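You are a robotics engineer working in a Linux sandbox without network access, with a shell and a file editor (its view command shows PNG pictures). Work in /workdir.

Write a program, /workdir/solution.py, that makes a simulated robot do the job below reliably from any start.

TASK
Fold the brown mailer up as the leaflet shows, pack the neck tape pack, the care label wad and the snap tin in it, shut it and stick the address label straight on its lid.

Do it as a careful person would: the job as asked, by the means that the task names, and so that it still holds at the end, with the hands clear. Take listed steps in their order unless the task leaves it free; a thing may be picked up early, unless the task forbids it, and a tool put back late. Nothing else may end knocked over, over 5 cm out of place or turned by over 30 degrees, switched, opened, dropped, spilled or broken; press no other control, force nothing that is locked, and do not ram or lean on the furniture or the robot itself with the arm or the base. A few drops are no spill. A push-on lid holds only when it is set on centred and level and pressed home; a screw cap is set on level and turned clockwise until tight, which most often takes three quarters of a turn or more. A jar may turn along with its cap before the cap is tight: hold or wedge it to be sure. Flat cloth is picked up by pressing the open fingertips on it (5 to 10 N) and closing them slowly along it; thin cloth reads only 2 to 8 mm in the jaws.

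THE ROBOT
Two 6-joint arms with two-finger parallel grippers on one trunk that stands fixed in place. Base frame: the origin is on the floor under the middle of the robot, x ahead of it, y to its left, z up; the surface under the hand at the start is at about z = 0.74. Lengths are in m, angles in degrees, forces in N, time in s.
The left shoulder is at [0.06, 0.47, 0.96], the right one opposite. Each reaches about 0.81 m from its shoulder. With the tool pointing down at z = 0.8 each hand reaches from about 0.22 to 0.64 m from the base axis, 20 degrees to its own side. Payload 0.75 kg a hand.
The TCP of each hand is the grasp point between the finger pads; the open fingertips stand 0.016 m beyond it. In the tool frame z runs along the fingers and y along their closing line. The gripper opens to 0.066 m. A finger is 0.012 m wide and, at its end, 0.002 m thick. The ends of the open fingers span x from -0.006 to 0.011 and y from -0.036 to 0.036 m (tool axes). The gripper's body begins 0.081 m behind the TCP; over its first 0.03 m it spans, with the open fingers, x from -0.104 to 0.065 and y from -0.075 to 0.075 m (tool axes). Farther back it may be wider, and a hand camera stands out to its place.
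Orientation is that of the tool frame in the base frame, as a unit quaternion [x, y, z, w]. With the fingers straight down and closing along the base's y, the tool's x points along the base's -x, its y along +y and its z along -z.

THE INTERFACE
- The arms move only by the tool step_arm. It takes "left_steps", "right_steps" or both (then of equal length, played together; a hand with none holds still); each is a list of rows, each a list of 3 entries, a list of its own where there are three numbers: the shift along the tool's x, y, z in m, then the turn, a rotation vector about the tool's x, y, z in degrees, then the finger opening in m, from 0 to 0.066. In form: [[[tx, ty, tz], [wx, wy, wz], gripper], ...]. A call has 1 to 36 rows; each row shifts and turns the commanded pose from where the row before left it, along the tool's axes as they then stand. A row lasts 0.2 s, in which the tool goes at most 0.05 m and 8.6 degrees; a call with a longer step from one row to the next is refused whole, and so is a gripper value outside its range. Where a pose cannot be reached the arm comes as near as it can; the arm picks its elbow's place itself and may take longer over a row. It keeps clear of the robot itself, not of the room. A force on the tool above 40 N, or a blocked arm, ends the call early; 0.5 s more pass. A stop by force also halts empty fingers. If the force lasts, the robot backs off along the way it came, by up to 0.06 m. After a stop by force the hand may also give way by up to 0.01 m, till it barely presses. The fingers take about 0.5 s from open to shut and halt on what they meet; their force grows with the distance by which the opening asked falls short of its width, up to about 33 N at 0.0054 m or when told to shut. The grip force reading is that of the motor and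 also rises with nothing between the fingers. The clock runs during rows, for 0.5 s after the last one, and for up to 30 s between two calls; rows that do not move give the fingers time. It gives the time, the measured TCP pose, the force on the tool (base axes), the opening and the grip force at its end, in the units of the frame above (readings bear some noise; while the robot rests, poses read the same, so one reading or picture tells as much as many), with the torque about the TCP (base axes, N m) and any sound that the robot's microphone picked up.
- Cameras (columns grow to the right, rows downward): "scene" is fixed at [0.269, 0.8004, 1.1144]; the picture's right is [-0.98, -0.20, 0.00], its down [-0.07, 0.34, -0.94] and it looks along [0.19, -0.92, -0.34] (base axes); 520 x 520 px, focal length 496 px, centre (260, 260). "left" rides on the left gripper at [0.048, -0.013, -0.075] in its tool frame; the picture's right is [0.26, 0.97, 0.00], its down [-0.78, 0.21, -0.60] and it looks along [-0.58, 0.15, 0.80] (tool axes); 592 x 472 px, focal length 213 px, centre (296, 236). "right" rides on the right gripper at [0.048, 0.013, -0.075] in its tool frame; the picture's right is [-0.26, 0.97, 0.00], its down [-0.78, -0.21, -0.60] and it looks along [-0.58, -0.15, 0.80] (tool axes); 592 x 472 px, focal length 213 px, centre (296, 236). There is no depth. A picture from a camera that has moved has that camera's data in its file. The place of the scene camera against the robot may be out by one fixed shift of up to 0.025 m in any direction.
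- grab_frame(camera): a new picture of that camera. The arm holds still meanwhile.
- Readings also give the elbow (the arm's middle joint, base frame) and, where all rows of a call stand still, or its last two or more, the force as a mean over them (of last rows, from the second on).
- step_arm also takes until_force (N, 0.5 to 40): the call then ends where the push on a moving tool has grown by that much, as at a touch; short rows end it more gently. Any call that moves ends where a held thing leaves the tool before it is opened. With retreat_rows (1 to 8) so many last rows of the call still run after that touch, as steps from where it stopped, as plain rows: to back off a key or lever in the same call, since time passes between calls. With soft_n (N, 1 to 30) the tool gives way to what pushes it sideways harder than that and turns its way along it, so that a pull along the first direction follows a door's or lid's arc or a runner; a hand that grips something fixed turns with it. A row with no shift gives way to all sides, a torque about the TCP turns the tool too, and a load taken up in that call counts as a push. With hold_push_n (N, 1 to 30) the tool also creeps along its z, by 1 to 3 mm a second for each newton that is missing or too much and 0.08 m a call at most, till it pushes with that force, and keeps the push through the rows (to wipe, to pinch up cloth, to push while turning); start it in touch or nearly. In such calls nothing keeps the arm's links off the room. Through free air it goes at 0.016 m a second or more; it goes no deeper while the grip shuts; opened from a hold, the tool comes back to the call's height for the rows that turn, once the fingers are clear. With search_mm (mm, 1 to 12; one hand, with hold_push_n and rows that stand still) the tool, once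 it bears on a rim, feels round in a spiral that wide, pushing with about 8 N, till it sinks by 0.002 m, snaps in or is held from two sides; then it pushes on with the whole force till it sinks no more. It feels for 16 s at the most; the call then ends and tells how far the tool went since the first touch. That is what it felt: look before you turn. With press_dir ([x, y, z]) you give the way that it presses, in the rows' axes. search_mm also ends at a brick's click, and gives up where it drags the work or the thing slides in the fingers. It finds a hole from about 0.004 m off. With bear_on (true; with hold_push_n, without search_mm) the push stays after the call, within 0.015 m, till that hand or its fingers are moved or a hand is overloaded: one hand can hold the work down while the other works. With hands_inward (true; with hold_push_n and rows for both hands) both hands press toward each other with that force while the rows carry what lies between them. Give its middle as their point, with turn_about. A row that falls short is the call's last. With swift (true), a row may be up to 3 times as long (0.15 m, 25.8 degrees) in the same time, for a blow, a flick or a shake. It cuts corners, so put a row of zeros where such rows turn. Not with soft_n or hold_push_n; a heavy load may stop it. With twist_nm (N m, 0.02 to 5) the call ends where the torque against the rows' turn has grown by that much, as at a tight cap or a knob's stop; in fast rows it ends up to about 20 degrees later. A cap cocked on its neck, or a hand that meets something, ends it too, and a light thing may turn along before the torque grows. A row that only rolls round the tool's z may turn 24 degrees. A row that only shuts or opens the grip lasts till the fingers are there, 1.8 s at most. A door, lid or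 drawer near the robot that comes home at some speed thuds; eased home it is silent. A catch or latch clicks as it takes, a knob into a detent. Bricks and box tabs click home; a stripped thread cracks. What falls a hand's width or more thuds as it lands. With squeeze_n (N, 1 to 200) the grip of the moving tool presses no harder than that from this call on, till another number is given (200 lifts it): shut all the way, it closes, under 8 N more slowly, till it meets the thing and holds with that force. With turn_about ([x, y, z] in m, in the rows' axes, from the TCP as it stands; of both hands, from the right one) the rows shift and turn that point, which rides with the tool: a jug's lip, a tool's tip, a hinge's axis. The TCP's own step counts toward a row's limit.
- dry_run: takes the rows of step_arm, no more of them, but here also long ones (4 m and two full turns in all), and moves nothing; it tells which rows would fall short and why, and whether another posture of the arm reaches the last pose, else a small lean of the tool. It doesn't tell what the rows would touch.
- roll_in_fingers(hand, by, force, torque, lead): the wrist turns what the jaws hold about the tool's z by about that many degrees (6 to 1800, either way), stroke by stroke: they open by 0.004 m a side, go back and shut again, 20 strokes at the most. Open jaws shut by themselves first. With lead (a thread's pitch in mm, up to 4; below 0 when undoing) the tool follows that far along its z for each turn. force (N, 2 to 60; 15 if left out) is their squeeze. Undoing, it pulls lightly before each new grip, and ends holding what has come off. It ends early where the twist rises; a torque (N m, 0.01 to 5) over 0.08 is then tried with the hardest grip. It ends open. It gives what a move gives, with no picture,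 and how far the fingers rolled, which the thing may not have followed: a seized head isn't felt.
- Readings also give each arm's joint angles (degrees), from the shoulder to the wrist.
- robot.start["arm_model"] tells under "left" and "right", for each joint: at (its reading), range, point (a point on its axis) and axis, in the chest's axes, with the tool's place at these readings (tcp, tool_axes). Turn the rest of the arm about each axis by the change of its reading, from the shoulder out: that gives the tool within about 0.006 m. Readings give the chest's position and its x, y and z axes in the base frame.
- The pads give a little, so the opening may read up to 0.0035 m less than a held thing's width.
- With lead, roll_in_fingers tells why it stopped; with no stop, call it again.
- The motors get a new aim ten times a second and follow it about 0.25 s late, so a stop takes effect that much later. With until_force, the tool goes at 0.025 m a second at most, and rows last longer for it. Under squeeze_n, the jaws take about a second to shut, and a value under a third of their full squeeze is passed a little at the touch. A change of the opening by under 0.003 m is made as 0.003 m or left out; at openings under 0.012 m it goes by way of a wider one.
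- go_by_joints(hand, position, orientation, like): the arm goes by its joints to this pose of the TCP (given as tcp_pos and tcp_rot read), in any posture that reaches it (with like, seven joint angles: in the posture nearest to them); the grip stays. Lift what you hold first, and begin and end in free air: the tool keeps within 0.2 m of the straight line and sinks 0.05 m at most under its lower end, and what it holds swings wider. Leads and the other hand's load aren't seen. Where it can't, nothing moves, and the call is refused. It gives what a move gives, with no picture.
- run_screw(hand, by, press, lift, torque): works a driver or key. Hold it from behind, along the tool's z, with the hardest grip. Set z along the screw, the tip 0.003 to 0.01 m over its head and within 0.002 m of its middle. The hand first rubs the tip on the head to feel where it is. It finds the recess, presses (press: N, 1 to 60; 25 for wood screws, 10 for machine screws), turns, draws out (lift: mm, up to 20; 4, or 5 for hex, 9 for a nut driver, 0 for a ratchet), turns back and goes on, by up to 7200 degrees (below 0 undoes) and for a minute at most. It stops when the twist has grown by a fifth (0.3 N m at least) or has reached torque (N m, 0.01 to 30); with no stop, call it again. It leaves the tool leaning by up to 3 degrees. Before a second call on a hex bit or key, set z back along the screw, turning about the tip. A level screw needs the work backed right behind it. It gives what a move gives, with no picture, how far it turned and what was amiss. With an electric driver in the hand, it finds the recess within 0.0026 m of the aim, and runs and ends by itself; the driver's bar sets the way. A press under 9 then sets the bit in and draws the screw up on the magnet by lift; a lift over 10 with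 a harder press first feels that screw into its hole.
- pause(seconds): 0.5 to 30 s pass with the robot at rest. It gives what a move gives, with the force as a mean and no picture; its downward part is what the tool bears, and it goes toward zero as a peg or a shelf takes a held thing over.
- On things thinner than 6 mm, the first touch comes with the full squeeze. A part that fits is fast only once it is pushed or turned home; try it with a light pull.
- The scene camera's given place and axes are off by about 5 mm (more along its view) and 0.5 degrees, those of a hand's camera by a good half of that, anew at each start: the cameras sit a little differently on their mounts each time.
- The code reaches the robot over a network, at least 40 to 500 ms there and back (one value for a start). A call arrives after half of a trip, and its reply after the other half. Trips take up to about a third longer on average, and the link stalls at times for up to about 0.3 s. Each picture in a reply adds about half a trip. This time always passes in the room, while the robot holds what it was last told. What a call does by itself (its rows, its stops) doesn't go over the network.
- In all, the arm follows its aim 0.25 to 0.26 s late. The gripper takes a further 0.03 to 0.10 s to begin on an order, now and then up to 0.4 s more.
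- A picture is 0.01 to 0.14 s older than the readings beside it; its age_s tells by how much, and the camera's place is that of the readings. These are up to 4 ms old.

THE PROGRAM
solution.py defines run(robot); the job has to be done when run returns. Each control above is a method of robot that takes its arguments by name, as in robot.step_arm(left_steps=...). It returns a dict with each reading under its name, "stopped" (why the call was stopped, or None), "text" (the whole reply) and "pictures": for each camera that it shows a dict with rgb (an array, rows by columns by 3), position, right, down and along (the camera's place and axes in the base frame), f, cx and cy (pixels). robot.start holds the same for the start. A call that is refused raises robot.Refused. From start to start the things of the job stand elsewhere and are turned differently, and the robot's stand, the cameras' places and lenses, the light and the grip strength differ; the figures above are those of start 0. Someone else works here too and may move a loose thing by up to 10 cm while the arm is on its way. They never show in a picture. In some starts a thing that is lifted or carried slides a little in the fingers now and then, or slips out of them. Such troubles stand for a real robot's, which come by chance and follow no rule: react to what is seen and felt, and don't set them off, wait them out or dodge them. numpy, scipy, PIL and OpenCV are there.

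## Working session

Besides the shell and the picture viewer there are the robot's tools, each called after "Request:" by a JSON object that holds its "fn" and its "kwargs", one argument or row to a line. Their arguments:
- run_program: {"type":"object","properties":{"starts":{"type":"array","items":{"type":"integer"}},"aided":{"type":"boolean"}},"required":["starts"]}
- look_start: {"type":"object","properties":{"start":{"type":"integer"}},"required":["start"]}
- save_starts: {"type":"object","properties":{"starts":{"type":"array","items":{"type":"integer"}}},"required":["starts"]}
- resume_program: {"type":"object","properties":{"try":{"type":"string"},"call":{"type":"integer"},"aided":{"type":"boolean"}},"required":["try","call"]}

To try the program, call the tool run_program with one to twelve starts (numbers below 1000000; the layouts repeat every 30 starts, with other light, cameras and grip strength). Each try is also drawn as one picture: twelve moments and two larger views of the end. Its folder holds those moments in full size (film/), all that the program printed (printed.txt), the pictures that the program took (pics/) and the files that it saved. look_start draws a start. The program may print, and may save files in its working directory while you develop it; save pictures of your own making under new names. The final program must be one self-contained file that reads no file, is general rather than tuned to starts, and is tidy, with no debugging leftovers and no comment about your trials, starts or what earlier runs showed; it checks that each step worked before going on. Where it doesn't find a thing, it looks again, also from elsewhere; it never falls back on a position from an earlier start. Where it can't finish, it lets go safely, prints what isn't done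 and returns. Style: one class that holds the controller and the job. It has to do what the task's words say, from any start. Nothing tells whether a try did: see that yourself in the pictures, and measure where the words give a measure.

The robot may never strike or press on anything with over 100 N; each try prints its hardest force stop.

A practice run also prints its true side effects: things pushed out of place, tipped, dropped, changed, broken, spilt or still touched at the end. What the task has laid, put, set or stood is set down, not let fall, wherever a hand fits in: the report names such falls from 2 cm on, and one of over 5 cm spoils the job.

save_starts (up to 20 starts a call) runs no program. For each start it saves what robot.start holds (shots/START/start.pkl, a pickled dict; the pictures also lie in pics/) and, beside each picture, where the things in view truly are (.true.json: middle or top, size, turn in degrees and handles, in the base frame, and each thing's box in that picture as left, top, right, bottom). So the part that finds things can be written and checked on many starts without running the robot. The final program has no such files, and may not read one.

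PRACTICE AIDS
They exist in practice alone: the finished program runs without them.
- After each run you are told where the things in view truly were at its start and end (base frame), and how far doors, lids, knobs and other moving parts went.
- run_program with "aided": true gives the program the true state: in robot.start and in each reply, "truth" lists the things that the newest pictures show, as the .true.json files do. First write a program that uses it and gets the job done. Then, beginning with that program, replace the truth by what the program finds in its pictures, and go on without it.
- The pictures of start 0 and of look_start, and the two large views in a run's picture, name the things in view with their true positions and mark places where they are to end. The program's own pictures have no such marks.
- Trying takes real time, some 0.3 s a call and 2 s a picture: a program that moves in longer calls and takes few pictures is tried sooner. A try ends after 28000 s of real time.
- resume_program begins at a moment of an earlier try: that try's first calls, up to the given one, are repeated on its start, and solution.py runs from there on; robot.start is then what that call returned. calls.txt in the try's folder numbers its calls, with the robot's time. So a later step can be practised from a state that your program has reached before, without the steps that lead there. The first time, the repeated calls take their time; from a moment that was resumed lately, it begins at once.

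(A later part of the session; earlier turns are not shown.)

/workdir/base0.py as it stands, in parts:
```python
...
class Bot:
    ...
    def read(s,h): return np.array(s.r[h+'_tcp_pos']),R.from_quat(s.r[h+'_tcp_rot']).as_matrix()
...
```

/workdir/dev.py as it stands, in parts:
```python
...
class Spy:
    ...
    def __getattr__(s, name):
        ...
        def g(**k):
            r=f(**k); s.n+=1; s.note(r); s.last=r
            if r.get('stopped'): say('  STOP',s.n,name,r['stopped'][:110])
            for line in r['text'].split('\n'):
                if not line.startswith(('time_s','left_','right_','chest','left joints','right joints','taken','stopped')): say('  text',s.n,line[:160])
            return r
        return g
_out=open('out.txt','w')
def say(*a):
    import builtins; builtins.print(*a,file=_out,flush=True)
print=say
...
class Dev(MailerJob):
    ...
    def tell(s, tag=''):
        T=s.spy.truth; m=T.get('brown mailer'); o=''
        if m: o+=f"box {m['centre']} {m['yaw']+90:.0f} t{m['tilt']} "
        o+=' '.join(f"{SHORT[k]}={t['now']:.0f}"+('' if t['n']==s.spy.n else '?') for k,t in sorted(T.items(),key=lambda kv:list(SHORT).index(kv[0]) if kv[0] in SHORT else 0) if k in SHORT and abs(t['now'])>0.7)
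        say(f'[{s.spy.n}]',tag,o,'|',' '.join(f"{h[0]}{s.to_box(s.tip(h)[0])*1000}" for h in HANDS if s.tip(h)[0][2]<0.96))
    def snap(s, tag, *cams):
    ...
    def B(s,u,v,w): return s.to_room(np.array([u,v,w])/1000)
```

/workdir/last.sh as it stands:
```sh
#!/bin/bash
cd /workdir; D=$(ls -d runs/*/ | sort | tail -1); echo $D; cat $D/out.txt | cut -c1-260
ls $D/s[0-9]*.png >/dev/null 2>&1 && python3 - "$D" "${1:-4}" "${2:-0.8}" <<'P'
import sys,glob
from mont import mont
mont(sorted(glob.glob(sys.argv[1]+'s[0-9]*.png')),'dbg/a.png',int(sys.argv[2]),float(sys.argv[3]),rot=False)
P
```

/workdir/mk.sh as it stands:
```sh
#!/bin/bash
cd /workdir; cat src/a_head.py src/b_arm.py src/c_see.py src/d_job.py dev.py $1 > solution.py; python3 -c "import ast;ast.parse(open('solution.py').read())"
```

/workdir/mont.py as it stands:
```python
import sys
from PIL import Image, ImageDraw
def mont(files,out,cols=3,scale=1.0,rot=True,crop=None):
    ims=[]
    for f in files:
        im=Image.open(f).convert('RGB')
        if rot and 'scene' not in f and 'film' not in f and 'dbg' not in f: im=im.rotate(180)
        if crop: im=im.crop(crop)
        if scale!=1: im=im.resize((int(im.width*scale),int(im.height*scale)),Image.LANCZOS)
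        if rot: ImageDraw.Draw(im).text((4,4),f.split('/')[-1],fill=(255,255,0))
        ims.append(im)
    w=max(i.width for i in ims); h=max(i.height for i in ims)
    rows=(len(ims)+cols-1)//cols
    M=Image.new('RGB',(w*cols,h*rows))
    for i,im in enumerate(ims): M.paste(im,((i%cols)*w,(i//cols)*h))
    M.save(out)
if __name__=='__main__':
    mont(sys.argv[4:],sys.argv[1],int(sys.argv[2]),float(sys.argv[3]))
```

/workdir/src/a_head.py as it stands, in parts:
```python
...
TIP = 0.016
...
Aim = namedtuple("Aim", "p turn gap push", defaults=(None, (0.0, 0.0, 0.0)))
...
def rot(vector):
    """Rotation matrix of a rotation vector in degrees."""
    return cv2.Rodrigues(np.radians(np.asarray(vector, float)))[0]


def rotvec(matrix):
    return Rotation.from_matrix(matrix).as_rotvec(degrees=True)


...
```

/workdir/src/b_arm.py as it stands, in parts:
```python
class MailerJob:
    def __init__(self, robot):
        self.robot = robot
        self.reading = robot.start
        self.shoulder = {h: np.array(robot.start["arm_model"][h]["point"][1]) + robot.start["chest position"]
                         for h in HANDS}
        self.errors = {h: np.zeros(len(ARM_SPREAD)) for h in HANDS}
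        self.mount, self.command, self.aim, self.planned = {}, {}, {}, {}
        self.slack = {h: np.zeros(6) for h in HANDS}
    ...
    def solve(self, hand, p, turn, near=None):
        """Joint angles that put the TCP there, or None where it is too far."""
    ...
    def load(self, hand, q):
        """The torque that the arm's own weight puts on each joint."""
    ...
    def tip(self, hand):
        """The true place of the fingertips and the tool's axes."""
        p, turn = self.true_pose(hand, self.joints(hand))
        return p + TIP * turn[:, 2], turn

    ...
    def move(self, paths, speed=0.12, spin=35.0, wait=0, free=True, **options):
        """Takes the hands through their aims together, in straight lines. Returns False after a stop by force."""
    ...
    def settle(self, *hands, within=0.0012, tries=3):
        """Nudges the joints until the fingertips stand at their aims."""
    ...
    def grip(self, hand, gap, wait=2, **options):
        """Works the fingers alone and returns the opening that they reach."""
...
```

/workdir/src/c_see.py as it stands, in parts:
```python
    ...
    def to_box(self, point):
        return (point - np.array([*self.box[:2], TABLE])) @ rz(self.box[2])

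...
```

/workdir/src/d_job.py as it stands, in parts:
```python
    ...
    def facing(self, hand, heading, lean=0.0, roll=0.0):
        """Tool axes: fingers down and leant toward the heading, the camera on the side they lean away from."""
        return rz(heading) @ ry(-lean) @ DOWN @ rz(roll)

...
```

View /workdir/dbg/a.png

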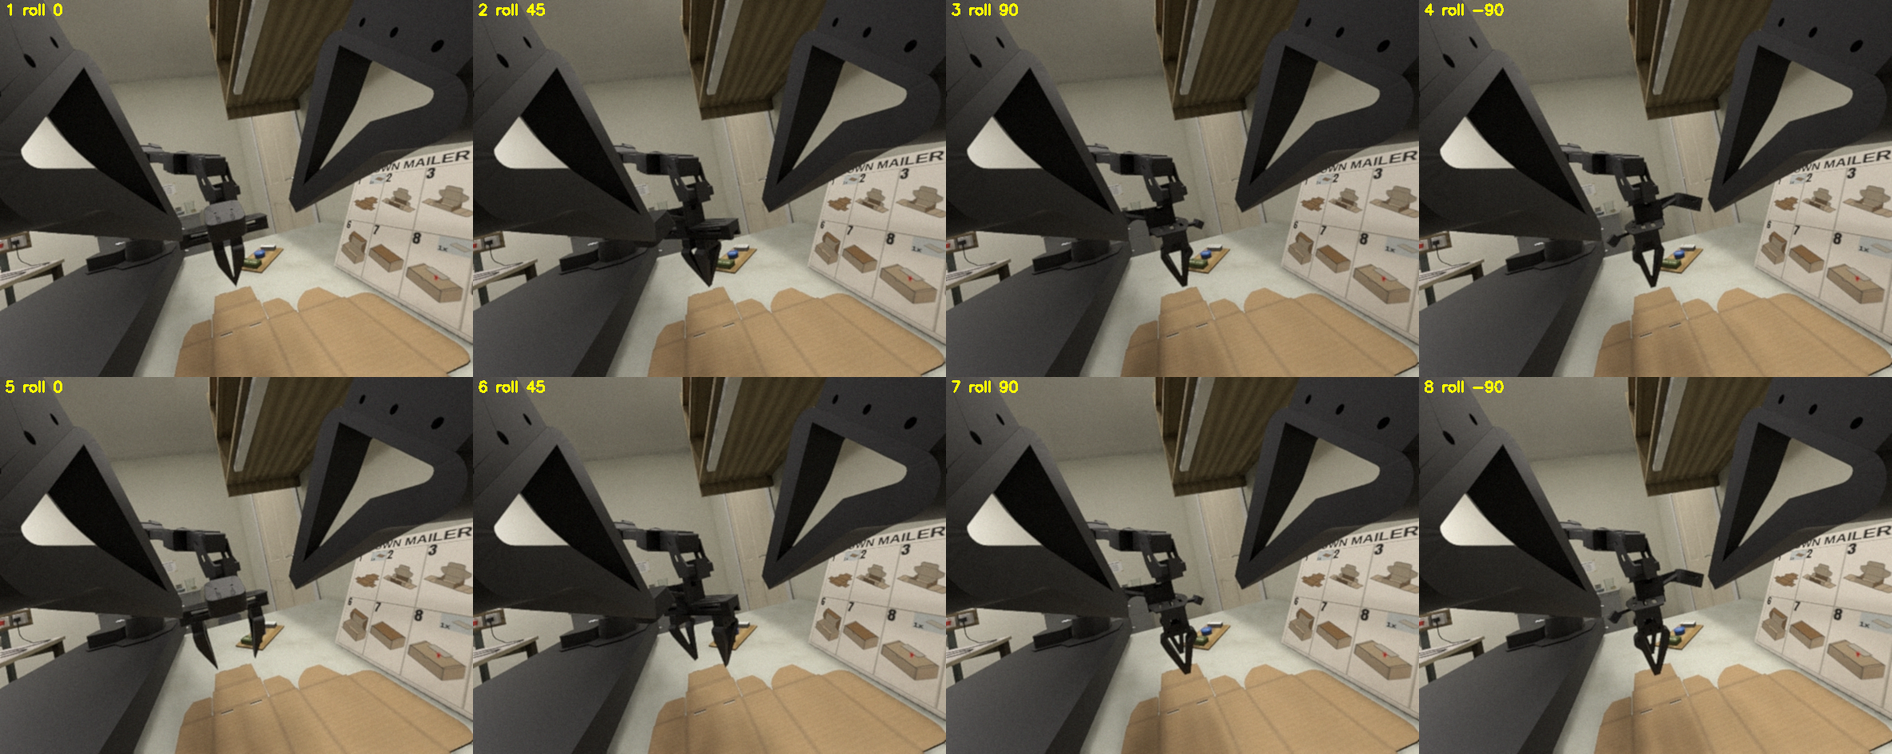

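View /workdir/runs/010_start5/film.png

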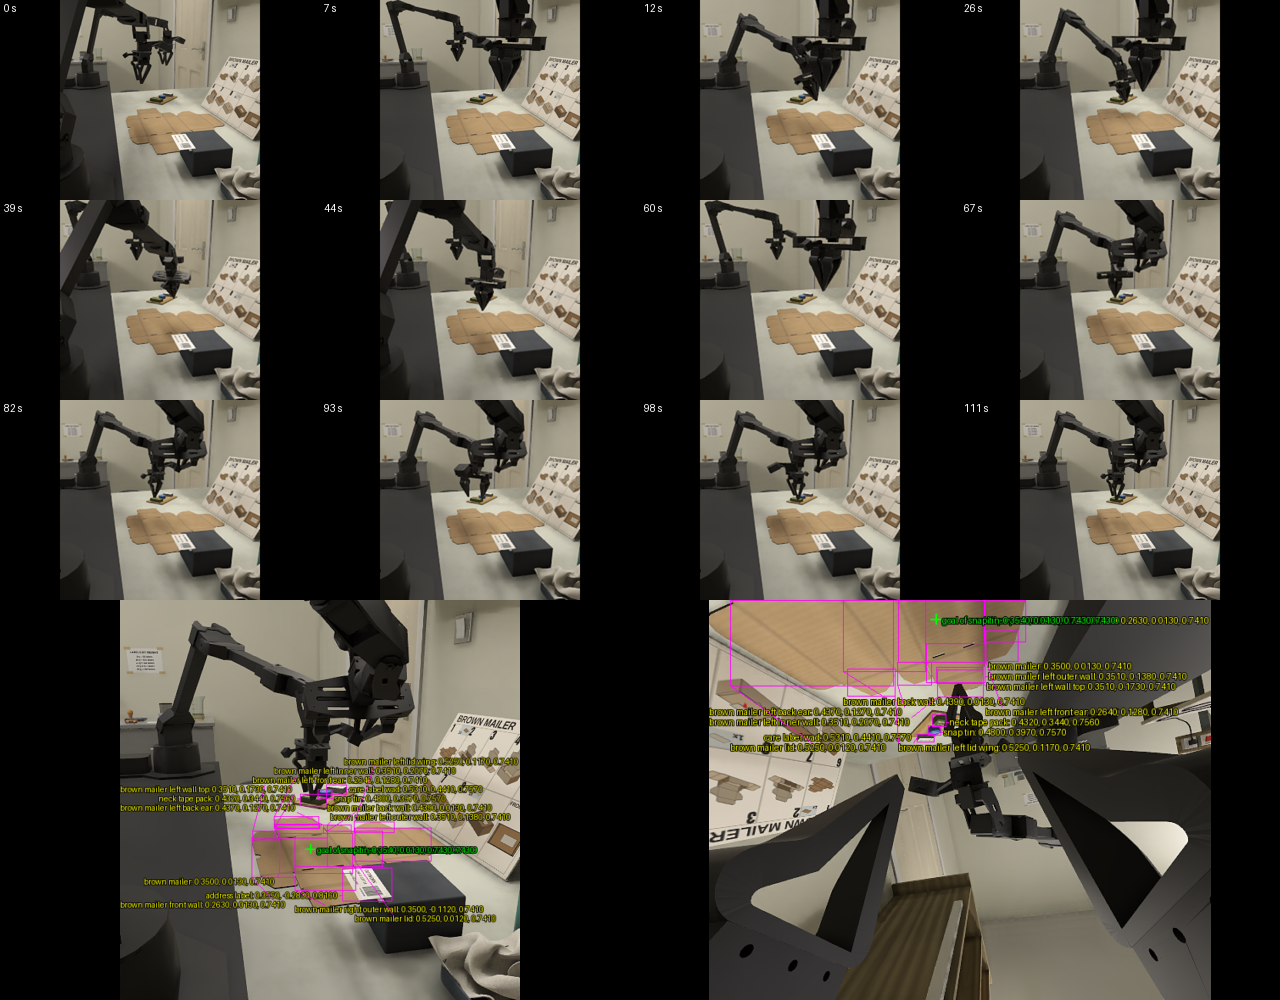

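```bash
cd /workdir && cat > gripview.py <<'P'
import pickle,numpy as np,cv2
exec(open('src/a_head.py').read().split('class MailerJob')[0])
L=pickle.load(open('runs/010_start5/grip.pkl','rb'))
ims=[]
for i in (0,2,3,4):
    v,(tip,turn),gap=L[i]
    eye,axes=v['pose']
    a=turn[:,1] if i in (0,4) else turn[:,0]
    s=3.0
    X,Z=np.meshgrid(np.arange(-80,80,1/s),np.arange(-170,20,1/s))
    P=tip+X[...,None]*a/1000+Z[...,None]*turn[:,2]/1000
    loc=(P-eye)@axes
    px=(v['f']*loc[...,:2]/loc[...,2:]+(v['cx']-.5,v['cy']-.5)).astype(np.float32)
    im=cv2.remap(v['rgb'],px,None,cv2.INTER_CUBIC)[...,::-1].copy()
    im=(255*(im/255.)**0.6).astype(np.uint8)
    for x in range(-80,80,20):
        cv2.line(im,(int((x+80)*s),0),(int((x+80)*s),im.shape[0]),(0,255,255) if x else (0,0,255),1)
        cv2.putText(im,str(x),(int((x+80)*s),12),0,0.4,(0,0,255))
    for z in range(-160,20,20):
        cv2.line(im,(0,int((z+170)*s)),(im.shape[1],int((z+170)*s)),(0,255,255) if z else (0,0,255),1)
        cv2.putText(im,str(z),(0,int((z+170)*s)),0,0.4,(0,0,255))
    ims.append(im)
cv2.imwrite('dbg/a.png',np.hstack(ims))
P
python3 gripview.py
```

```text
(no output)
```

View /workdir/dbg/a.png

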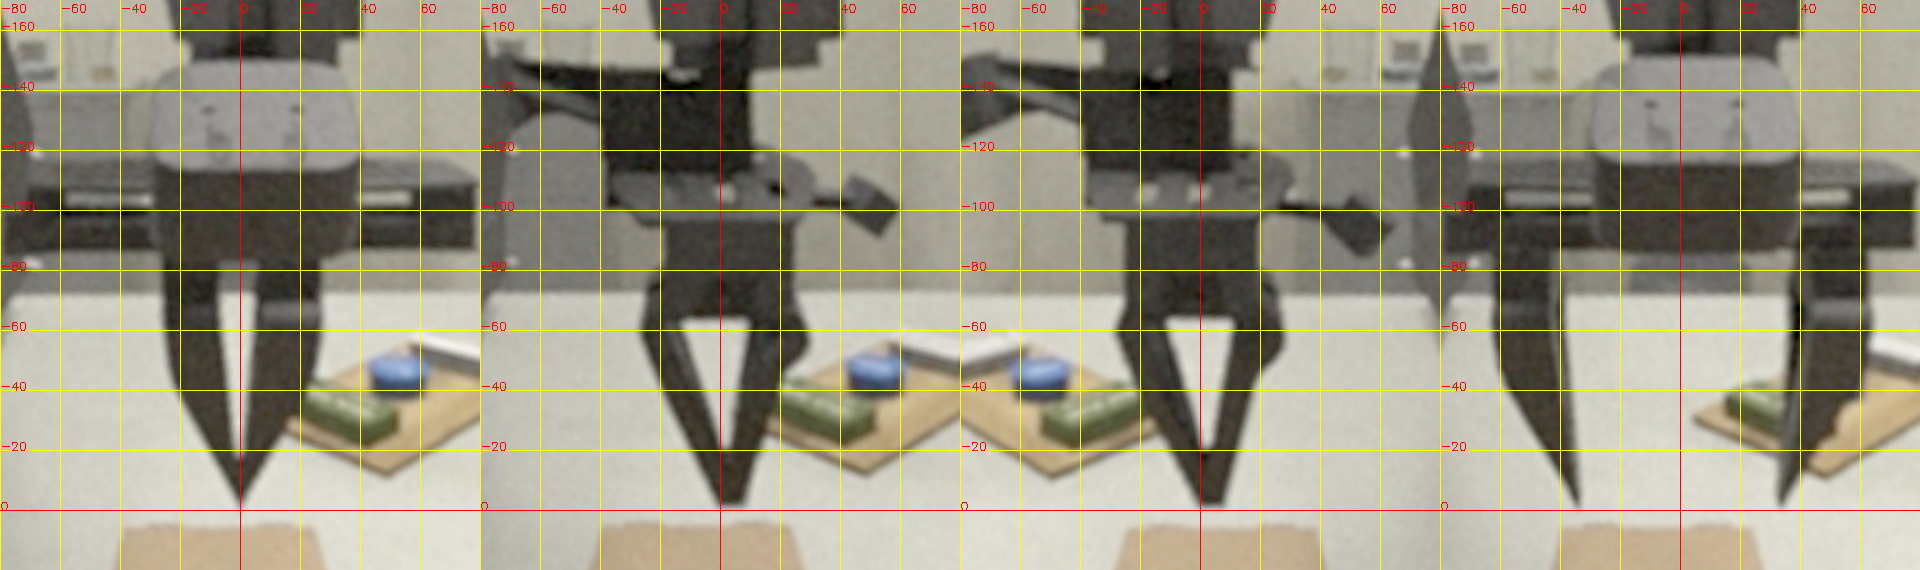

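```bash
cd /workdir && cat >> dev.py <<'P'
    def F(s,hand,heading,lean=0,roll=0): return s.facing(hand,heading+s.box[2],lean,roll)
    def go(s,hand,uvw,turn=None,gap=None,push=(0,0,0),**k):
        return s.move({hand:Aim(s.B(*uvw),s.aim[hand].turn if turn is None else turn,gap,push)},**k)
    def path(s,hand,pts,turn=None,gap=None,push=(0,0,0),**k):
        return s.move({hand:[Aim(s.B(*p),s.aim[hand].turn if turn is None else turn,gap,push) for p in pts]},**k)
    def hold(s,hand,u,v,turn,force=6,w=3,top=60):
        s.go(hand,(u,v,top),turn,0); s.go(hand,(u,v,w+5)); s.settle(hand)
        s.go(hand,(u,v,w),push=(0,0,-force),speed=0.02,free=False,wait=1)
    def force(s,h): return np.array(s.reading[f'{h}_wrist_force'])
P
cat > e6.py <<'P'
def run(robot):
    j=Dev(robot,'/workdir/runs/010_start5/cal.pkl')
    j.hold('right',-88,-20,j.F('right',90,25)); j.snap('hold')
    W=j.F('left',-90,42,90)
    j.go('left',(-82,152,60),W,0); j.go('left',(-82,152,6)); j.settle('left')
    j.go('left',(-82,152,0),push=(0,0,-2),speed=0.02,free=False,wait=1); j.snap('down','left')
    j.go('left',(-82,138,0),push=(0,0,-2),speed=0.02,free=False,wait=1); j.snap('in','left')
    def arc(a,r): return (-82,90+r*np.cos(np.radians(a)),1.5+r*np.sin(np.radians(a)))
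    j.path('left',[arc(a,48) for a in (10,20)],speed=0.02,free=False,wait=1); j.snap('20','left')
    j.path('left',[arc(a,40) for a in (30,45)],speed=0.02,free=False,wait=1); j.snap('45','left','scene')
    j.path('left',[arc(a,40) for a in (30,15)],speed=0.04,free=False,wait=1); j.snap('back 15','left')
    j.path('left',[arc(a,40) for a in (30,50,70,90)],speed=0.04,free=False,wait=1); j.snap('90','left')
    j.path('left',[arc(a,40) for a in (70,50,30)],speed=0.04,free=False,wait=1); j.snap('back 30','left')
    j.path('left',[arc(a,42) for a in (50,70,90,110,125)],speed=0.04,free=False,wait=1); j.snap('125','left','scene')
    j.path('left',[arc(a,42) for a in (110,90,70,50,30)],speed=0.04,free=False,wait=1); j.snap('back 30','left')
    j.reading=j.robot.pause(seconds=10); j.snap('10 s','left')
P
./mk.sh e6.py
```

```text
(no output)
```

Request:
{"fn": "resume_program", "kwargs": {
  "try": "010_start5",
  "call": 37,
  "aided": true
}}

```text
start 5: the program crashed; ended at 70 s after 7 calls; force stops 0; side effects: tp box front is still touched; picture: runs/011_start5/film.png
truly, at the start (base frame, m): brown mailer middle [0.35, 0.013, 0.741], turned -90.0 degrees; neck tape pack middle [0.432, 0.344, 0.756], turned 131.0 degrees; brown mailer inside top [0.354, 0.013, 0.743], turned -90.0 degrees; care label wad middle [0.531, 0.441, 0.757], turned 138.0 degrees; snap tin middle [0.48, 0.397, 0.757], turned 134.0 degrees; address label middle [0.355, -0.283, 0.816], turned -94.0 degrees; brown mailer front wall middle [0.263, 0.013, 0.741], turned to 0.0 degrees (shut 90.0, open 0.0); brown mailer right front ear middle [0.263, -0.102, 0.741], turned to -0.0 degrees (shut 90.0, open 0.0); trim board middle [0.481, 0.392, 0.744], turned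 134.0 degrees; brown mailer right outer wall middle [0.35, -0.112, 0.741], turned to -0.0 degrees (shut 90.0, open 0.0); brown mailer left front ear middle [0.264, 0.128, 0.741], turned to -0.0 degrees (shut 90.0, open 0.0); brown mailer right wall top middle [0.35, -0.147, 0.741], turned to 0.0 degrees (shut 90.0, open 0.0); brown mailer back wall middle [0.439, 0.013, 0.741], turned to -0.0 degrees (shut 90.0, open 0.0); brown mailer left outer wall middle [0.351, 0.138, 0.741], turned to -0.0 degrees (shut 90.0, open 0.0); brown mailer right back ear middle [0.437, -0.102, 0.741], turned to 0.0 degrees (shut 90.0, open 0.0); brown mailer right inner wall middle [0.35, -0.181, 0.741], turned to 0.0 degrees (shut 90.0, open 0.0)
truly, at the end (base frame, m): brown mailer middle [0.352, 0.015, 0.742], turned -90.0 degrees; neck tape pack middle [0.432, 0.344, 0.756], turned 131.0 degrees; brown mailer inside top [0.356, 0.015, 0.743], turned -90.0 degrees; care label wad middle [0.531, 0.441, 0.757], turned 138.0 degrees; snap tin middle [0.48, 0.397, 0.757], turned 134.0 degrees; address label middle [0.355, -0.283, 0.816], turned -94.0 degrees; brown mailer front wall middle [0.264, 0.016, 0.741], turned to -0.0 degrees (shut 90.0, open 0.0); brown mailer right front ear middle [0.264, -0.099, 0.742], turned to 0.0 degrees (shut 90.0, open 0.0); brown mailer right outer wall middle [0.351, -0.11, 0.742], turned to 0.0 degrees (shut 90.0, open 0.0); brown mailer left front ear middle [0.266, 0.131, 0.742], turned to 0.0 degrees (shut 90.0, open 0.0); brown mailer right wall top middle [0.351, -0.145, 0.742], turned to -0.0 degrees (shut 90.0, open 0.0); brown mailer left outer wall middle [0.353, 0.14, 0.742], turned to 0.0 degrees (shut 90.0, open 0.0); brown mailer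 back wall middle [0.44, 0.014, 0.742], turned to -0.0 degrees (shut 90.0, open 0.0); brown mailer right inner wall middle [0.35, -0.179, 0.742], turned to -0.0 degrees (shut 90.0, open 0.0); brown mailer right back ear middle [0.438, -0.101, 0.742], turned to 0.0 degrees (shut 90.0, open 0.0); brown mailer left back ear middle [0.44, 0.129, 0.742], turned to 0.0 degrees (shut 90.0, open 0.0)
truly, parts that move: brown mailer front wall turns from 90 (shut) to 0 (open) degrees: 0 at the start, 0 to 0 on the way, -0 at the end; brown mailer right front ear turns from 90 (shut) to 0 (open) degrees: -0 at the start, -0 to -0 on the way, 0 at the end; brown mailer right outer wall turns from 90 (shut) to 0 (open) degrees: -0 at the start, -0 to -0 on the way, 0 at the end; brown mailer left front ear turns from 90 (shut) to 0 (open) degrees: -0 at the start, -0 to -0 on the way, 0 at the end; brown mailer right wall top turns from 90 (shut) to 0 (open) degrees: 0 at the start, 0 to 0 on the way, -0 at the end; brown mailer back wall turns from 90 (shut) to 0 (open) degrees: -0 at the start, -0 to -0 on the way, -0 at the end; brown mailer left outer wall turns from 90 (shut) to 0 (open) degrees: -0 at the start, -0 to -0 on the way, 0 at the end; brown mailer right back ear turns from 90 (shut) to 0 (open) degrees: 0 at the start, 0 to 0 on the way, 0 at the end
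Traceback (most recent call last):
  File "solution.py", line 690, in run
    j.go('left',(-82,152,60),W,0); j.go('left',(-82,152,6)); j.settle('left')
    ~~~~^^^^^^^^^^^^^^^^^^^^^^^^^
  File "solution.py", line 679, in go
    return s.move({hand:Aim(s.B(*uvw),s.aim[hand].turn if turn is None else turn,gap,push)},**k)
           ~~~~~~^^^^^^^^^^^^^^^^^^^^^^^^^^^^^^^^^^^^^^^^^^^^^^^^^^^^^^^^^^^^^^^^^^^^^^^^^^^^^^^
  File "solution.py", line 279, in move
    self.rows_to(h, steps[h][::2] + steps[h][-1:])
    ~~~~~~~~~~~~^^^^^^^^^^^^^^^^^^^^^^^^^^^^^^^^^^
  File "solution.py", line 246, in rows_to
    raise Setback(f"the {hand} hand cannot reach {np.round(aim.p, 3)}")
<run_path>.Setback: the left hand cannot reach [0.3 0.2 0.8]
```

```bash
cd /workdir && ./last.sh 4 0.8
```

```text
runs/011_start5/
[44] hold box [0.352, 0.015, 0.742] 0 t0  | r[-87.3 -19.5   8.5]
```

View /workdir/dbg/a.png

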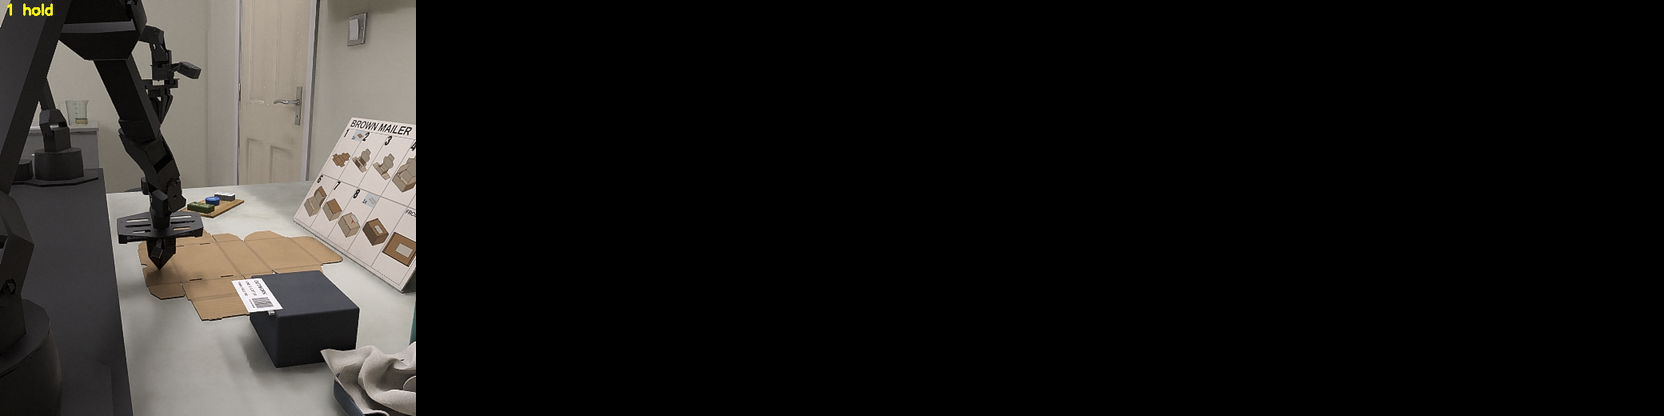

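```bash
cd /workdir && cat > off.py <<'P'
import pickle,numpy as np,os
os.makedirs('/tmp/off',exist_ok=True)
def load(state='/workdir/runs/010_start5/cal.pkl'):
    g={}
    src=''.join(open('/workdir/'+f).read() for f in ('src/a_head.py','src/b_arm.py','src/c_see.py','src/d_job.py','dev.py'))
    src=src.replace("open('out.txt','w')","open('/dev/stdout','w')")
    exec(compile(src,'sol','exec'),g)
    class R: start={}; Refused=Exception
    return g,g['Dev'](R(),state)
P
python3 - <<'P'
from off import *
g,j=load(); globals().update({k:v for k,v in g.items() if k[0]!='_'})
for roll in (90,-90):
  W=j.F('left',-90,42,roll); a=j.aim['left']; q=j.planned['left']; t=rotvec(a.turn.T@W)
  for s in np.linspace(0,1,9):
    p=a.p+(j.B(-82,152,60)-a.p)*s; R=a.turn@rot(t*s)
    q2=j.solve('left',p-TIP*R[:,2],R,q); print(q2); q=q2
P
```

```text
[ 22.3 -11.4 114.8  -0.7  75.8 -15.5]
[ 27.1 -14.3 122.5  -0.7  64.3 -27.4]
[ 31.  -16.  129.6   0.8  52.3 -41.1]
[ 33.8 -15.9 135.9   5.   40.1 -58.3]
[ 35.4 -13.6 140.9  15.5  28.5 -83. ]
[  36.    -8.7  144.2   40.1   20.3 -123.1]
[  36.1   -1.5  145.1   74.    20.3 -174. ]
[ 36.2   7.  143.5  91.9  26.3 150.2]
[ 36.8  15.7 139.4  95.3  32.6 128.7]
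[ 22.3 -11.4 114.8  -0.7  75.8 -15.5]
[ 23.3 -10.  118.1   4.9  70.8 -11.7]
[ 24.4  -8.4 121.5  11.   65.   -9. ]
[ 25.6  -6.4 125.1  17.7  58.4  -7.7]
[ 27.1  -3.9 128.8  25.8  51.3  -8.3]
[ 28.8  -0.5 132.2  36.3  44.  -11.8]
[ 31.    3.7 135.3  50.7  37.4 -19.6]
[ 33.6   9.1 137.8  70.9  32.9 -33.4]
[ 36.8  15.7 139.4  95.3  32.6 -51.3]
```

```bash
cd /workdir && sed -i "s/j.F('left',-90,42,90)/j.F('left',-90,42,-90)/" e6.py && ./mk.sh e6.py
```

```text
(no output)
```

Request:
{"fn": "resume_program", "kwargs": {
  "try": "010_start5",
  "call": 37,
  "aided": true
}}

```text
start 5: the program ran to its end; ended at 112 s after 34 calls; force stops 1, the hardest at 47 N; side effects: none; picture: runs/012_start5/film.png
truly, at the start (base frame, m): brown mailer middle [0.35, 0.013, 0.741], turned -90.0 degrees; neck tape pack middle [0.432, 0.344, 0.756], turned 131.0 degrees; brown mailer inside top [0.354, 0.013, 0.743], turned -90.0 degrees; care label wad middle [0.531, 0.441, 0.757], turned 138.0 degrees; snap tin middle [0.48, 0.397, 0.757], turned 134.0 degrees; address label middle [0.355, -0.283, 0.816], turned -94.0 degrees; brown mailer front wall middle [0.263, 0.013, 0.741], turned to 0.0 degrees (shut 90.0, open 0.0); brown mailer right front ear middle [0.263, -0.102, 0.741], turned to -0.0 degrees (shut 90.0, open 0.0); trim board middle [0.481, 0.392, 0.744], turned 134.0 degrees; brown mailer right outer wall middle [0.35, -0.112, 0.741], turned to -0.0 degrees (shut 90.0, open 0.0); brown mailer left front ear middle [0.264, 0.128, 0.741], turned to -0.0 degrees (shut 90.0, open 0.0); brown mailer right wall top middle [0.35, -0.147, 0.741], turned to 0.0 degrees (shut 90.0, open 0.0); brown mailer back wall middle [0.439, 0.013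, 0.741], turned to -0.0 degrees (shut 90.0, open 0.0); brown mailer left outer wall middle [0.351, 0.138, 0.741], turned to -0.0 degrees (shut 90.0, open 0.0); brown mailer right back ear middle [0.437, -0.102, 0.741], turned to 0.0 degrees (shut 90.0, open 0.0); brown mailer right inner wall middle [0.35, -0.181, 0.741], turned to 0.0 degrees (shut 90.0, open 0.0)
truly, at the end (base frame, m): brown mailer middle [0.352, 0.015, 0.742], turned -90.0 degrees; neck tape pack middle [0.432, 0.344, 0.756], turned 131.0 degrees; brown mailer inside top [0.356, 0.015, 0.743], turned -90.0 degrees; care label wad middle [0.531, 0.441, 0.757], turned 138.0 degrees; snap tin middle [0.48, 0.397, 0.757], turned 134.0 degrees; address label middle [0.355, -0.283, 0.816], turned -94.0 degrees; brown mailer front wall middle [0.264, 0.016, 0.741], turned to 0.0 degrees (shut 90.0, open 0.0); brown mailer left front ear middle [0.266, 0.131, 0.742], turned to 0.0 degrees (shut 90.0, open 0.0); brown mailer right front ear middle [0.264, -0.099, 0.742], turned to 0.0 degrees (shut 90.0, open 0.0); brown mailer left outer wall middle [0.353, 0.14, 0.742], turned to 0.0 degrees (shut 90.0, open 0.0); brown mailer left wall top middle [0.353, 0.175, 0.742], turned to -0.0 degrees (shut 90.0, open 0.0); brown mailer left inner wall middle [0.354, 0.209, 0.742], turned to -0.0 degrees (shut 90.0, open 0.0); brown mailer right outer wall middle [0.351, -0.11, 0.742], turned to 0.0 degrees (shut 90.0, open 0.0); brown mailer right wall top middle [0.351, -0.145, 0.742], turned to -0.0 degrees (shut 90.0, open 0.0); brown mailer left back ear middle [0.44, 0.129, 0.742], turned to 0.0 degrees (shut 90.0, open 0.0); brown mailer back wall middle [0.44, 0.014, 0.742], turned to -0.0 degrees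 (shut 90.0, open 0.0)
truly, parts that move: brown mailer front wall turns from 90 (shut) to 0 (open) degrees: 0 at the start, 0 to 0 on the way, 0 at the end; brown mailer right front ear turns from 90 (shut) to 0 (open) degrees: -0 at the start, -0 to -0 on the way, 0 at the end; brown mailer right outer wall turns from 90 (shut) to 0 (open) degrees: -0 at the start, -0 to -0 on the way, 0 at the end; brown mailer left front ear turns from 90 (shut) to 0 (open) degrees: -0 at the start, -0 to -0 on the way, 0 at the end; brown mailer right wall top turns from 90 (shut) to 0 (open) degrees: 0 at the start, 0 to 0 on the way, -0 at the end; brown mailer back wall turns from 90 (shut) to 0 (open) degrees: -0 at the start, -0 to -0 on the way, -0 at the end; brown mailer left outer wall turns from 90 (shut) to 0 (open) degrees: -0 at the start, -0 to -0 on the way, 0 at the end; brown mailer right back ear turns from 90 (shut) to 0 (open) degrees: 0 at the start, 0 to 0 on the way, 0 at the end
```

```bash
cd /workdir && ./last.sh 5 0.65
```

```text
runs/012_start5/
[44] hold box [0.352, 0.015, 0.742] 0 t0  | r[-87.4 -19.3   8.6]
[51] down box [0.352, 0.015, 0.742] 0 t0  | l[-80.8 153.    1.4] r[-87.2 -19.4   8.5]
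  STOP 52 step_arm stopped in row 5 (left hand): the force on the tool passed its limit at 47 N (the readings are from after the 
  text 52 stops so far: 1, the hardest at 47 N
[53] in box [0.352, 0.015, 0.742] -1 t0  | l[-77.4 145.9   4.4] r[-87.4 -18.7   8.5]
  text 54 stops so far: 1, the hardest at 47 N
[55] 20 box [0.352, 0.015, 0.742] -1 t0  | l[-79.3 135.4  23.3] r[-87.6 -19.    8.4]
  text 56 stops so far: 1, the hardest at 47 N
[58] 45 box [0.352, 0.015, 0.742] -1 t0  | l[-81.1 120.   34.1] r[-87.4 -18.7   8.9]
  text 59 stops so far: 1, the hardest at 47 N
[60] back 15 box [0.352, 0.015, 0.742] -1 t0  | l[-82.3 132.3  13.8] r[-87.4 -18.7   8.9]
  text 61 stops so far: 1, the hardest at 47 N
[62] 90 box [0.352, 0.015, 0.742] -1 t0  | l[-81.4  90.6  44.3] r[-87.4 -18.7   9. ]
  text 63 stops so far: 1, the hardest at 47 N
[64] back 30 box [0.352, 0.015, 0.742] -1 t0  | l[-82.6 127.9  26. ] r[-87.4 -18.9   8.8]
  text 65 stops so far: 1, the hardest at 47 N
[67] 125 box [0.352, 0.015, 0.742] -1 t0  | l[-81.3  68.7  38.9] r[-87.4 -19.    8.8]
  text 68 stops so far: 1, the hardest at 47 N
[69] back 30 box [0.352, 0.015, 0.742] 0 t0  | l[-82.9 128.1  24.2] r[-87.4 -19.3   8.9]
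  text 70 stops so far: 1, the hardest at 47 N
[71] 10 s box [0.352, 0.015, 0.742] 0 t0  | l[-84.3 129.9  22.8] r[-87.2 -18.9   9.2]
```

View /workdir/dbg/a.png

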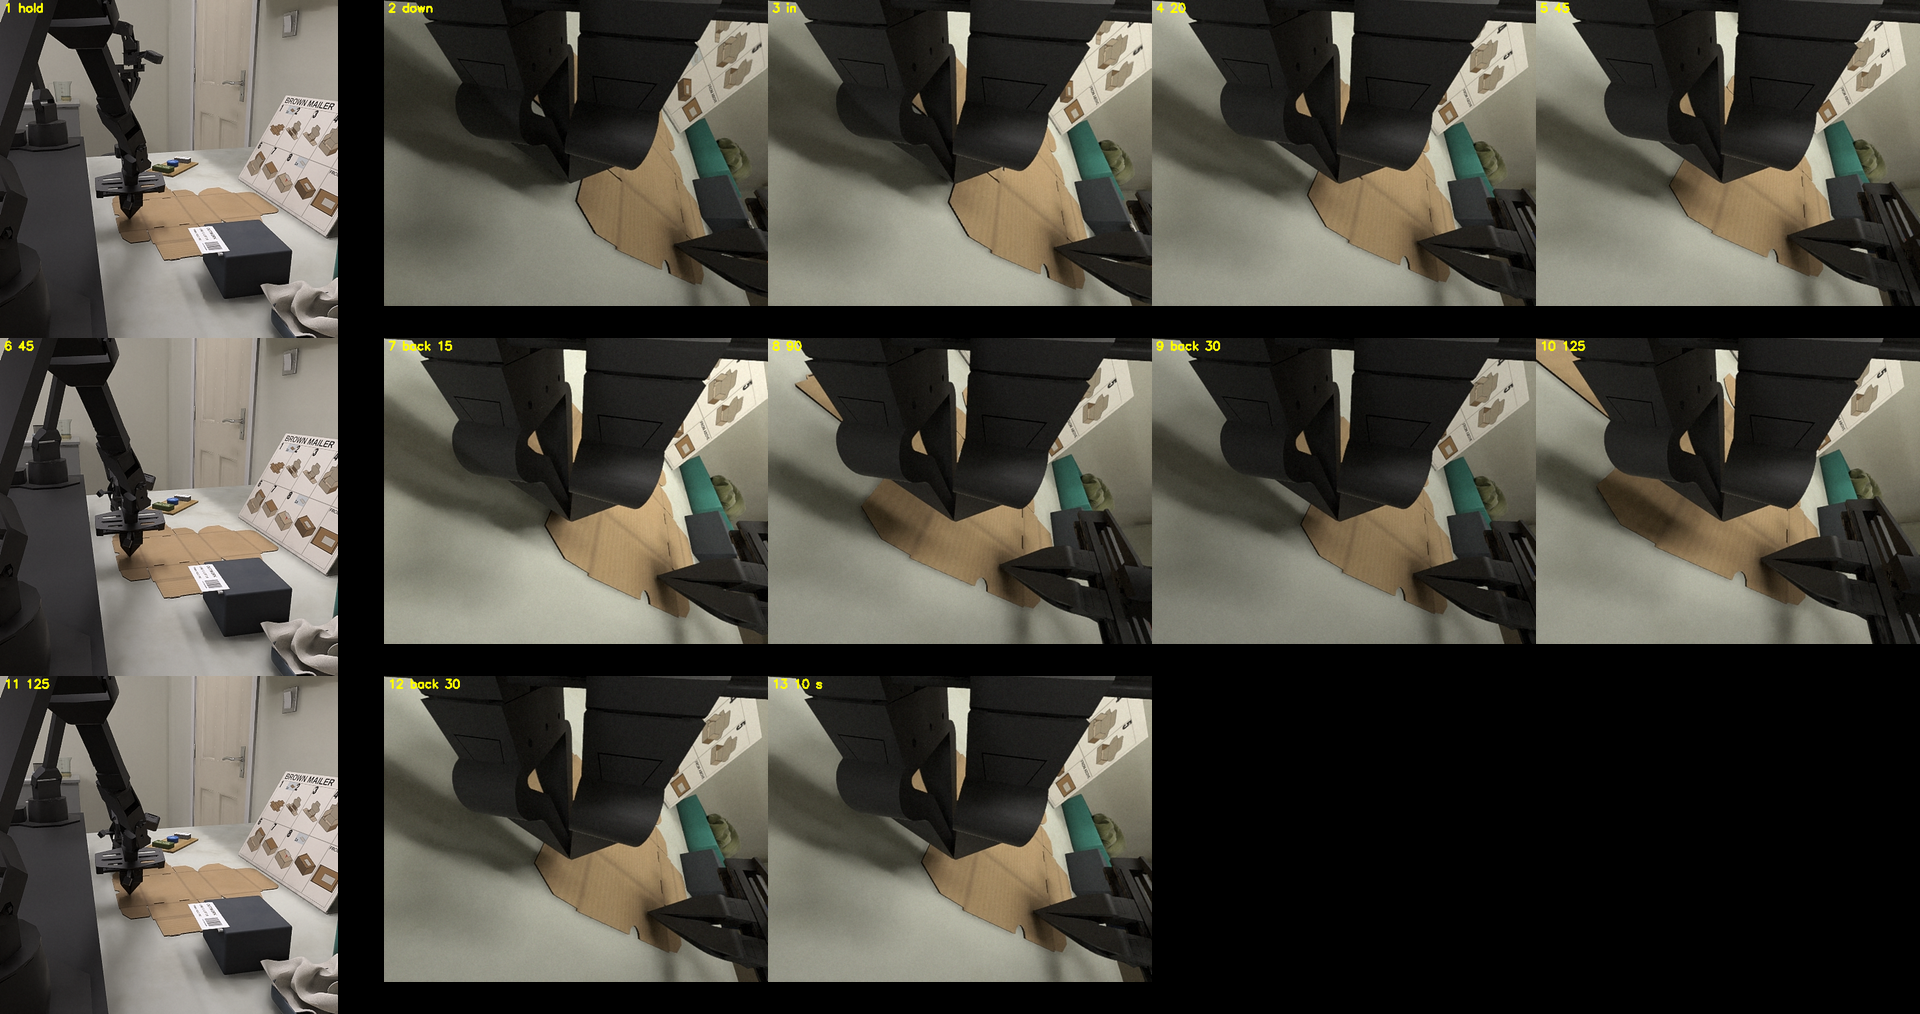

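```bash
cd /workdir && python3 - <<'P'
s=open('dev.py').read()
s=s.replace("'taken','stopped')","'taken','stopped','stops so far')")
s=s.replace("""f"{h[0]}{s.to_box(s.tip(h)[0])*1000}" for""","""f"{h[0]}{s.to_box(s.tip(h)[0])*1000} F{np.round(s.force(h)).astype(int)}" for""")
open('dev.py','w').write(s)
P
cat > e6.py <<'P'
def run(robot):
    j=Dev(robot,'/workdir/runs/010_start5/cal.pkl')
    j.hold('right',-88,-20,j.F('right',90,25)); j.snap('hold')
    W=j.F('left',-90,42,-90)
    j.go('left',(-82,160,60),W,0); j.go('left',(-82,160,6)); j.settle('left'); j.tell('above')
    for w in (3,1,-1):
        j.go('left',(-82,160,w),speed=0.02,free=False,wait=1); j.tell(f'w{w}')
    w0=j.to_box(j.tip('left')[0])[2]*1000
    for v in (156,152,148,145,143,141):
        j.go('left',(-82,v,w0+1),speed=0.02,free=v>145,wait=1); j.tell(f'v{v}')
    j.snap('in','left')
    def arc(a,r): return (-82,90+r*np.cos(np.radians(a)),1.5+r*np.sin(np.radians(a)))
    for a in (4,8,14,20):
        j.path('left',[arc(a,50)],speed=0.02,free=False,wait=1); j.snap(f'a{a}','left')
    j.path('left',[arc(a,40) for a in (30,45)],speed=0.02,free=False,wait=1); j.snap('45','left','scene')
    if j.spy.truth['left front ear']['now']<10: return
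    j.path('left',[arc(a,40) for a in (30,15)],speed=0.04,free=False,wait=1); j.snap('back 15','left')
    j.path('left',[arc(a,40) for a in (30,50,70,90)],speed=0.04,free=False,wait=1); j.snap('90','left')
    j.path('left',[arc(a,40) for a in (70,50,30)],speed=0.04,free=False,wait=1); j.snap('back 30','left')
    j.path('left',[arc(a,42) for a in (50,70,90,110,125)],speed=0.04,free=False,wait=1); j.snap('125','left','scene')
    j.path('left',[arc(a,42) for a in (110,90,70,50,30)],speed=0.04,free=False,wait=1); j.snap('back 30','left')
    j.reading=j.robot.pause(seconds=10); j.snap('10 s','left')
P
./mk.sh e6.py
```

```text
(no output)
```

Request:
{"fn": "resume_program", "kwargs": {
  "try": "010_start5",
  "call": 37,
  "aided": true
}}

```text
start 5: the program ran to its end; ended at 98 s after 33 calls; force stops 0; side effects: tp box front is still touched; picture: runs/013_start5/film.png
truly, at the start (base frame, m): brown mailer middle [0.35, 0.013, 0.741], turned -90.0 degrees; neck tape pack middle [0.432, 0.344, 0.756], turned 131.0 degrees; brown mailer inside top [0.354, 0.013, 0.743], turned -90.0 degrees; care label wad middle [0.531, 0.441, 0.757], turned 138.0 degrees; snap tin middle [0.48, 0.397, 0.757], turned 134.0 degrees; address label middle [0.355, -0.283, 0.816], turned -94.0 degrees; brown mailer front wall middle [0.263, 0.013, 0.741], turned to 0.0 degrees (shut 90.0, open 0.0); brown mailer right front ear middle [0.263, -0.102, 0.741], turned to -0.0 degrees (shut 90.0, open 0.0); trim board middle [0.481, 0.392, 0.744], turned 134.0 degrees; brown mailer right outer wall middle [0.35, -0.112, 0.741], turned to -0.0 degrees (shut 90.0, open 0.0); brown mailer left front ear middle [0.264, 0.128, 0.741], turned to -0.0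 degrees (shut 90.0, open 0.0); brown mailer right wall top middle [0.35, -0.147, 0.741], turned to 0.0 degrees (shut 90.0, open 0.0); brown mailer back wall middle [0.439, 0.013, 0.741], turned to -0.0 degrees (shut 90.0, open 0.0); brown mailer left outer wall middle [0.351, 0.138, 0.741], turned to -0.0 degrees (shut 90.0, open 0.0); brown mailer right back ear middle [0.437, -0.102, 0.741], turned to 0.0 degrees (shut 90.0, open 0.0); brown mailer right inner wall middle [0.35, -0.181, 0.741], turned to 0.0 degrees (shut 90.0, open 0.0)
truly, at the end (base frame, m): brown mailer middle [0.352, 0.014, 0.742], turned -90.0 degrees; neck tape pack middle [0.432, 0.344, 0.756], turned 131.0 degrees; brown mailer inside top [0.356, 0.014, 0.743], turned -90.0 degrees; care label wad middle [0.531, 0.441, 0.757], turned 138.0 degrees; snap tin middle [0.48, 0.397, 0.757], turned 134.0 degrees; address label middle [0.355, -0.283, 0.816], turned -94.0 degrees; brown mailer front wall middle [0.264, 0.015, 0.741], turned to -0.0 degrees (shut 90.0, open 0.0); brown mailer left front ear middle [0.266, 0.13, 0.742], turned to 0.8 degrees (shut 90.0, open 0.0); brown mailer right front ear middle [0.264, -0.1, 0.742], turned to 0.0 degrees (shut 90.0, open 0.0); brown mailer left outer wall middle [0.352, 0.139, 0.742], turned to -0.0 degrees (shut 90.0, open 0.0); brown mailer left wall top middle [0.353, 0.174, 0.742], turned to -0.0 degrees (shut 90.0, open 0.0); brown mailer left inner wall middle [0.353, 0.208, 0.742], turned to -0.0 degrees (shut 90.0, open 0.0); brown mailer right outer wall middle [0.351, -0.111, 0.742], turned to 0.0 degrees (shut 90.0, open 0.0); brown mailer right wall top middle [0.35, -0.146, 0.742], turned to -0.0 degrees (shut 90.0, open 0.0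); brown mailer left back ear middle [0.439, 0.129, 0.742], turned to 0.0 degrees (shut 90.0, open 0.0); brown mailer back wall middle [0.44, 0.014, 0.742], turned to -0.0 degrees (shut 90.0, open 0.0)
truly, parts that move: brown mailer front wall turns from 90 (shut) to 0 (open) degrees: 0 at the start, 0 to 0 on the way, -0 at the end; brown mailer right front ear turns from 90 (shut) to 0 (open) degrees: -0 at the start, -0 to -0 on the way, 0 at the end; brown mailer right outer wall turns from 90 (shut) to 0 (open) degrees: -0 at the start, -0 to -0 on the way, 0 at the end; brown mailer left front ear turns from 90 (shut) to 0 (open) degrees: -0 at the start, -0 to 0.8 on the way, 0.8 at the end; brown mailer right wall top turns from 90 (shut) to 0 (open) degrees: 0 at the start, 0 to 0 on the way, -0 at the end; brown mailer back wall turns from 90 (shut) to 0 (open) degrees: -0 at the start, -0 to -0 on the way, -0 at the end; brown mailer left outer wall turns from 90 (shut) to 0 (open) degrees: -0 at the start, -0 to -0 on the way, -0 at the end; brown mailer right back ear turns from 90 (shut) to 0 (open) degrees: 0 at the start, 0 to 0 on the way, 0 at the end
```

```bash
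cd /workdir && ./last.sh 5 0.65
```

```text
runs/013_start5/
[44] hold box [0.351, 0.014, 0.742] 0 t0  | r[-87.6 -18.6   8.8] F[-4 -5 20]
[49] above box [0.351, 0.014, 0.742] 0 t0  | l[-82.2 160.2   6.4] F[ 4 -3 -7] r[-87.3 -18.9   8.7] F[-4 -4 21]
[50] w3 box [0.351, 0.014, 0.742] 0 t0  | l[-81.8 161.4   1.7] F[-3  2  5] r[-87.3 -18.9   8.7] F[-5 -3 21]
[51] w1 box [0.352, 0.014, 0.742] 0 t0  | l[-81.8 161.4   1.5] F[-6  5  9] r[-87.3 -18.9   8.7] F[-2 -2 19]
[52] w-1 box [0.352, 0.014, 0.742] 0 t0  | l[-81.2 161.2   1.8] F[-8  7 12] r[-87.3 -18.9   8.7] F[-2 -1 21]
[53] v156 box [0.352, 0.014, 0.742] 0 t0  | l[-80.3 156.3   5.9] F[-2  3 -4] r[-87.2 -18.8   8.7] F[-3 -1 21]
[54] v152 box [0.352, 0.014, 0.742] 0 t0  | l[-81.7 152.    5.3] F[-4  4  3] r[-87.2 -18.8   8.7] F[-4  0 20]
[55] v148 box [0.352, 0.014, 0.742] 0 t0  | l[-81.9 147.9   4.2] F[-4  4  4] r[-87.3 -19.1   8.5] F[-2 -1 20]
[56] v145 box [0.352, 0.014, 0.742] 0 t0  | l[-82.3 145.8   2.4] F[-3  4  4] r[-87.3 -19.1   8.5] F[-2 -1 21]
[57] v143 box [0.352, 0.014, 0.742] 0 t0  | l[-82.9 143.7   1.9] F[-4  6  4] r[-87.2 -19.    8.6] F[-3 -2 19]
[58] v141 box [0.352, 0.014, 0.742] 0 t0  | l[-81.9 143.7   1.4] F[-4 12  7] r[-87.2 -19.    8.6] F[-3 -2 20]
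[59] in box [0.352, 0.014, 0.742] 0 t0  | l[-81.9 143.7   1.4] F[-4 12  7] r[-87.2 -19.    8.6] F[-3 -2 20]
[61] a4 box [0.352, 0.014, 0.742] 0 t0  | l[-80.1 143.6   1.6] F[ 2 10 -5] r[-87.2 -19.    8.6] F[-4 -3 22]
[63] a8 box [0.352, 0.014, 0.742] 0 t0 lfe=1 | l[-81.8 141.5   6.1] F[ 1  0 -5] r[-87.6 -18.8   8.6] F[-3 -1 18]
[65] a14 box [0.352, 0.014, 0.742] 0 t0 lfe=1 | l[-83.3 139.1  12.9] F[ 4 -3 -7] r[-87.6 -18.8   8.6] F[-4 -3 20]
[67] a20 box [0.352, 0.014, 0.742] 0 t0 lfe=1 | l[-84.3 138.   17.9] F[ 2 -1 -7] r[-87.5 -18.7   8.6] F[-4 -3 19]
[70] 45 box [0.352, 0.014, 0.742] 0 t0 lfe=1 | l[-82.  117.6  29.9] F[-1  3 -5] r[-87.5 -18.7   8.6] F[-4 -2 19]
```

```bash
cd /workdir && cat > e6.py <<'P'
def run(robot):
    j=Dev(robot,'/workdir/runs/010_start5/cal.pkl')
    j.hold('right',-88,-20,j.F('right',90,25),force=0); j.snap('hold')
    W=j.F('left',-90,50,-90); G=0.040
    low=W[:,1]*-np.sign(W[2,1])*G/2
    def go(pts,**k):
        j.move({'left':[Aim(j.B(*p)-low,W,G) for p in pts]},**k)
        say('    finger',j.to_box(j.tip('left')[0]+low)*1000,j.force('left'))
    go([(-82,160,60)]); go([(-82,160,6)]); j.settle('left'); j.tell('above')
    for w in (3,1):
        go([(-82,160,w)],speed=0.02,free=False,wait=1)
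    w0=j.to_box(j.tip('left')[0]+low)[2]*1000
    for v in (154,148,145,143,141,139):
        go([(-82,v,w0+0.5)],speed=0.02,free=v>145,wait=1)
    j.snap('in','left')
    def arc(a,r): return (-82,90+r*np.cos(np.radians(a)),1.5+r*np.sin(np.radians(a)))
    for a in (4,8,14,20):
        go([arc(a,49)],speed=0.02,free=False,wait=1); j.snap(f'a{a}','left')
    if j.spy.truth['left front ear']['now']<5: return
    go([arc(a,40) for a in (30,45)],speed=0.02,free=False,wait=1); j.snap('45','left','scene')
    go([arc(a,40) for a in (30,15)],speed=0.04,free=False,wait=1); j.snap('back 15','left')
P
./mk.sh e6.py
```

```text
(no output)
```

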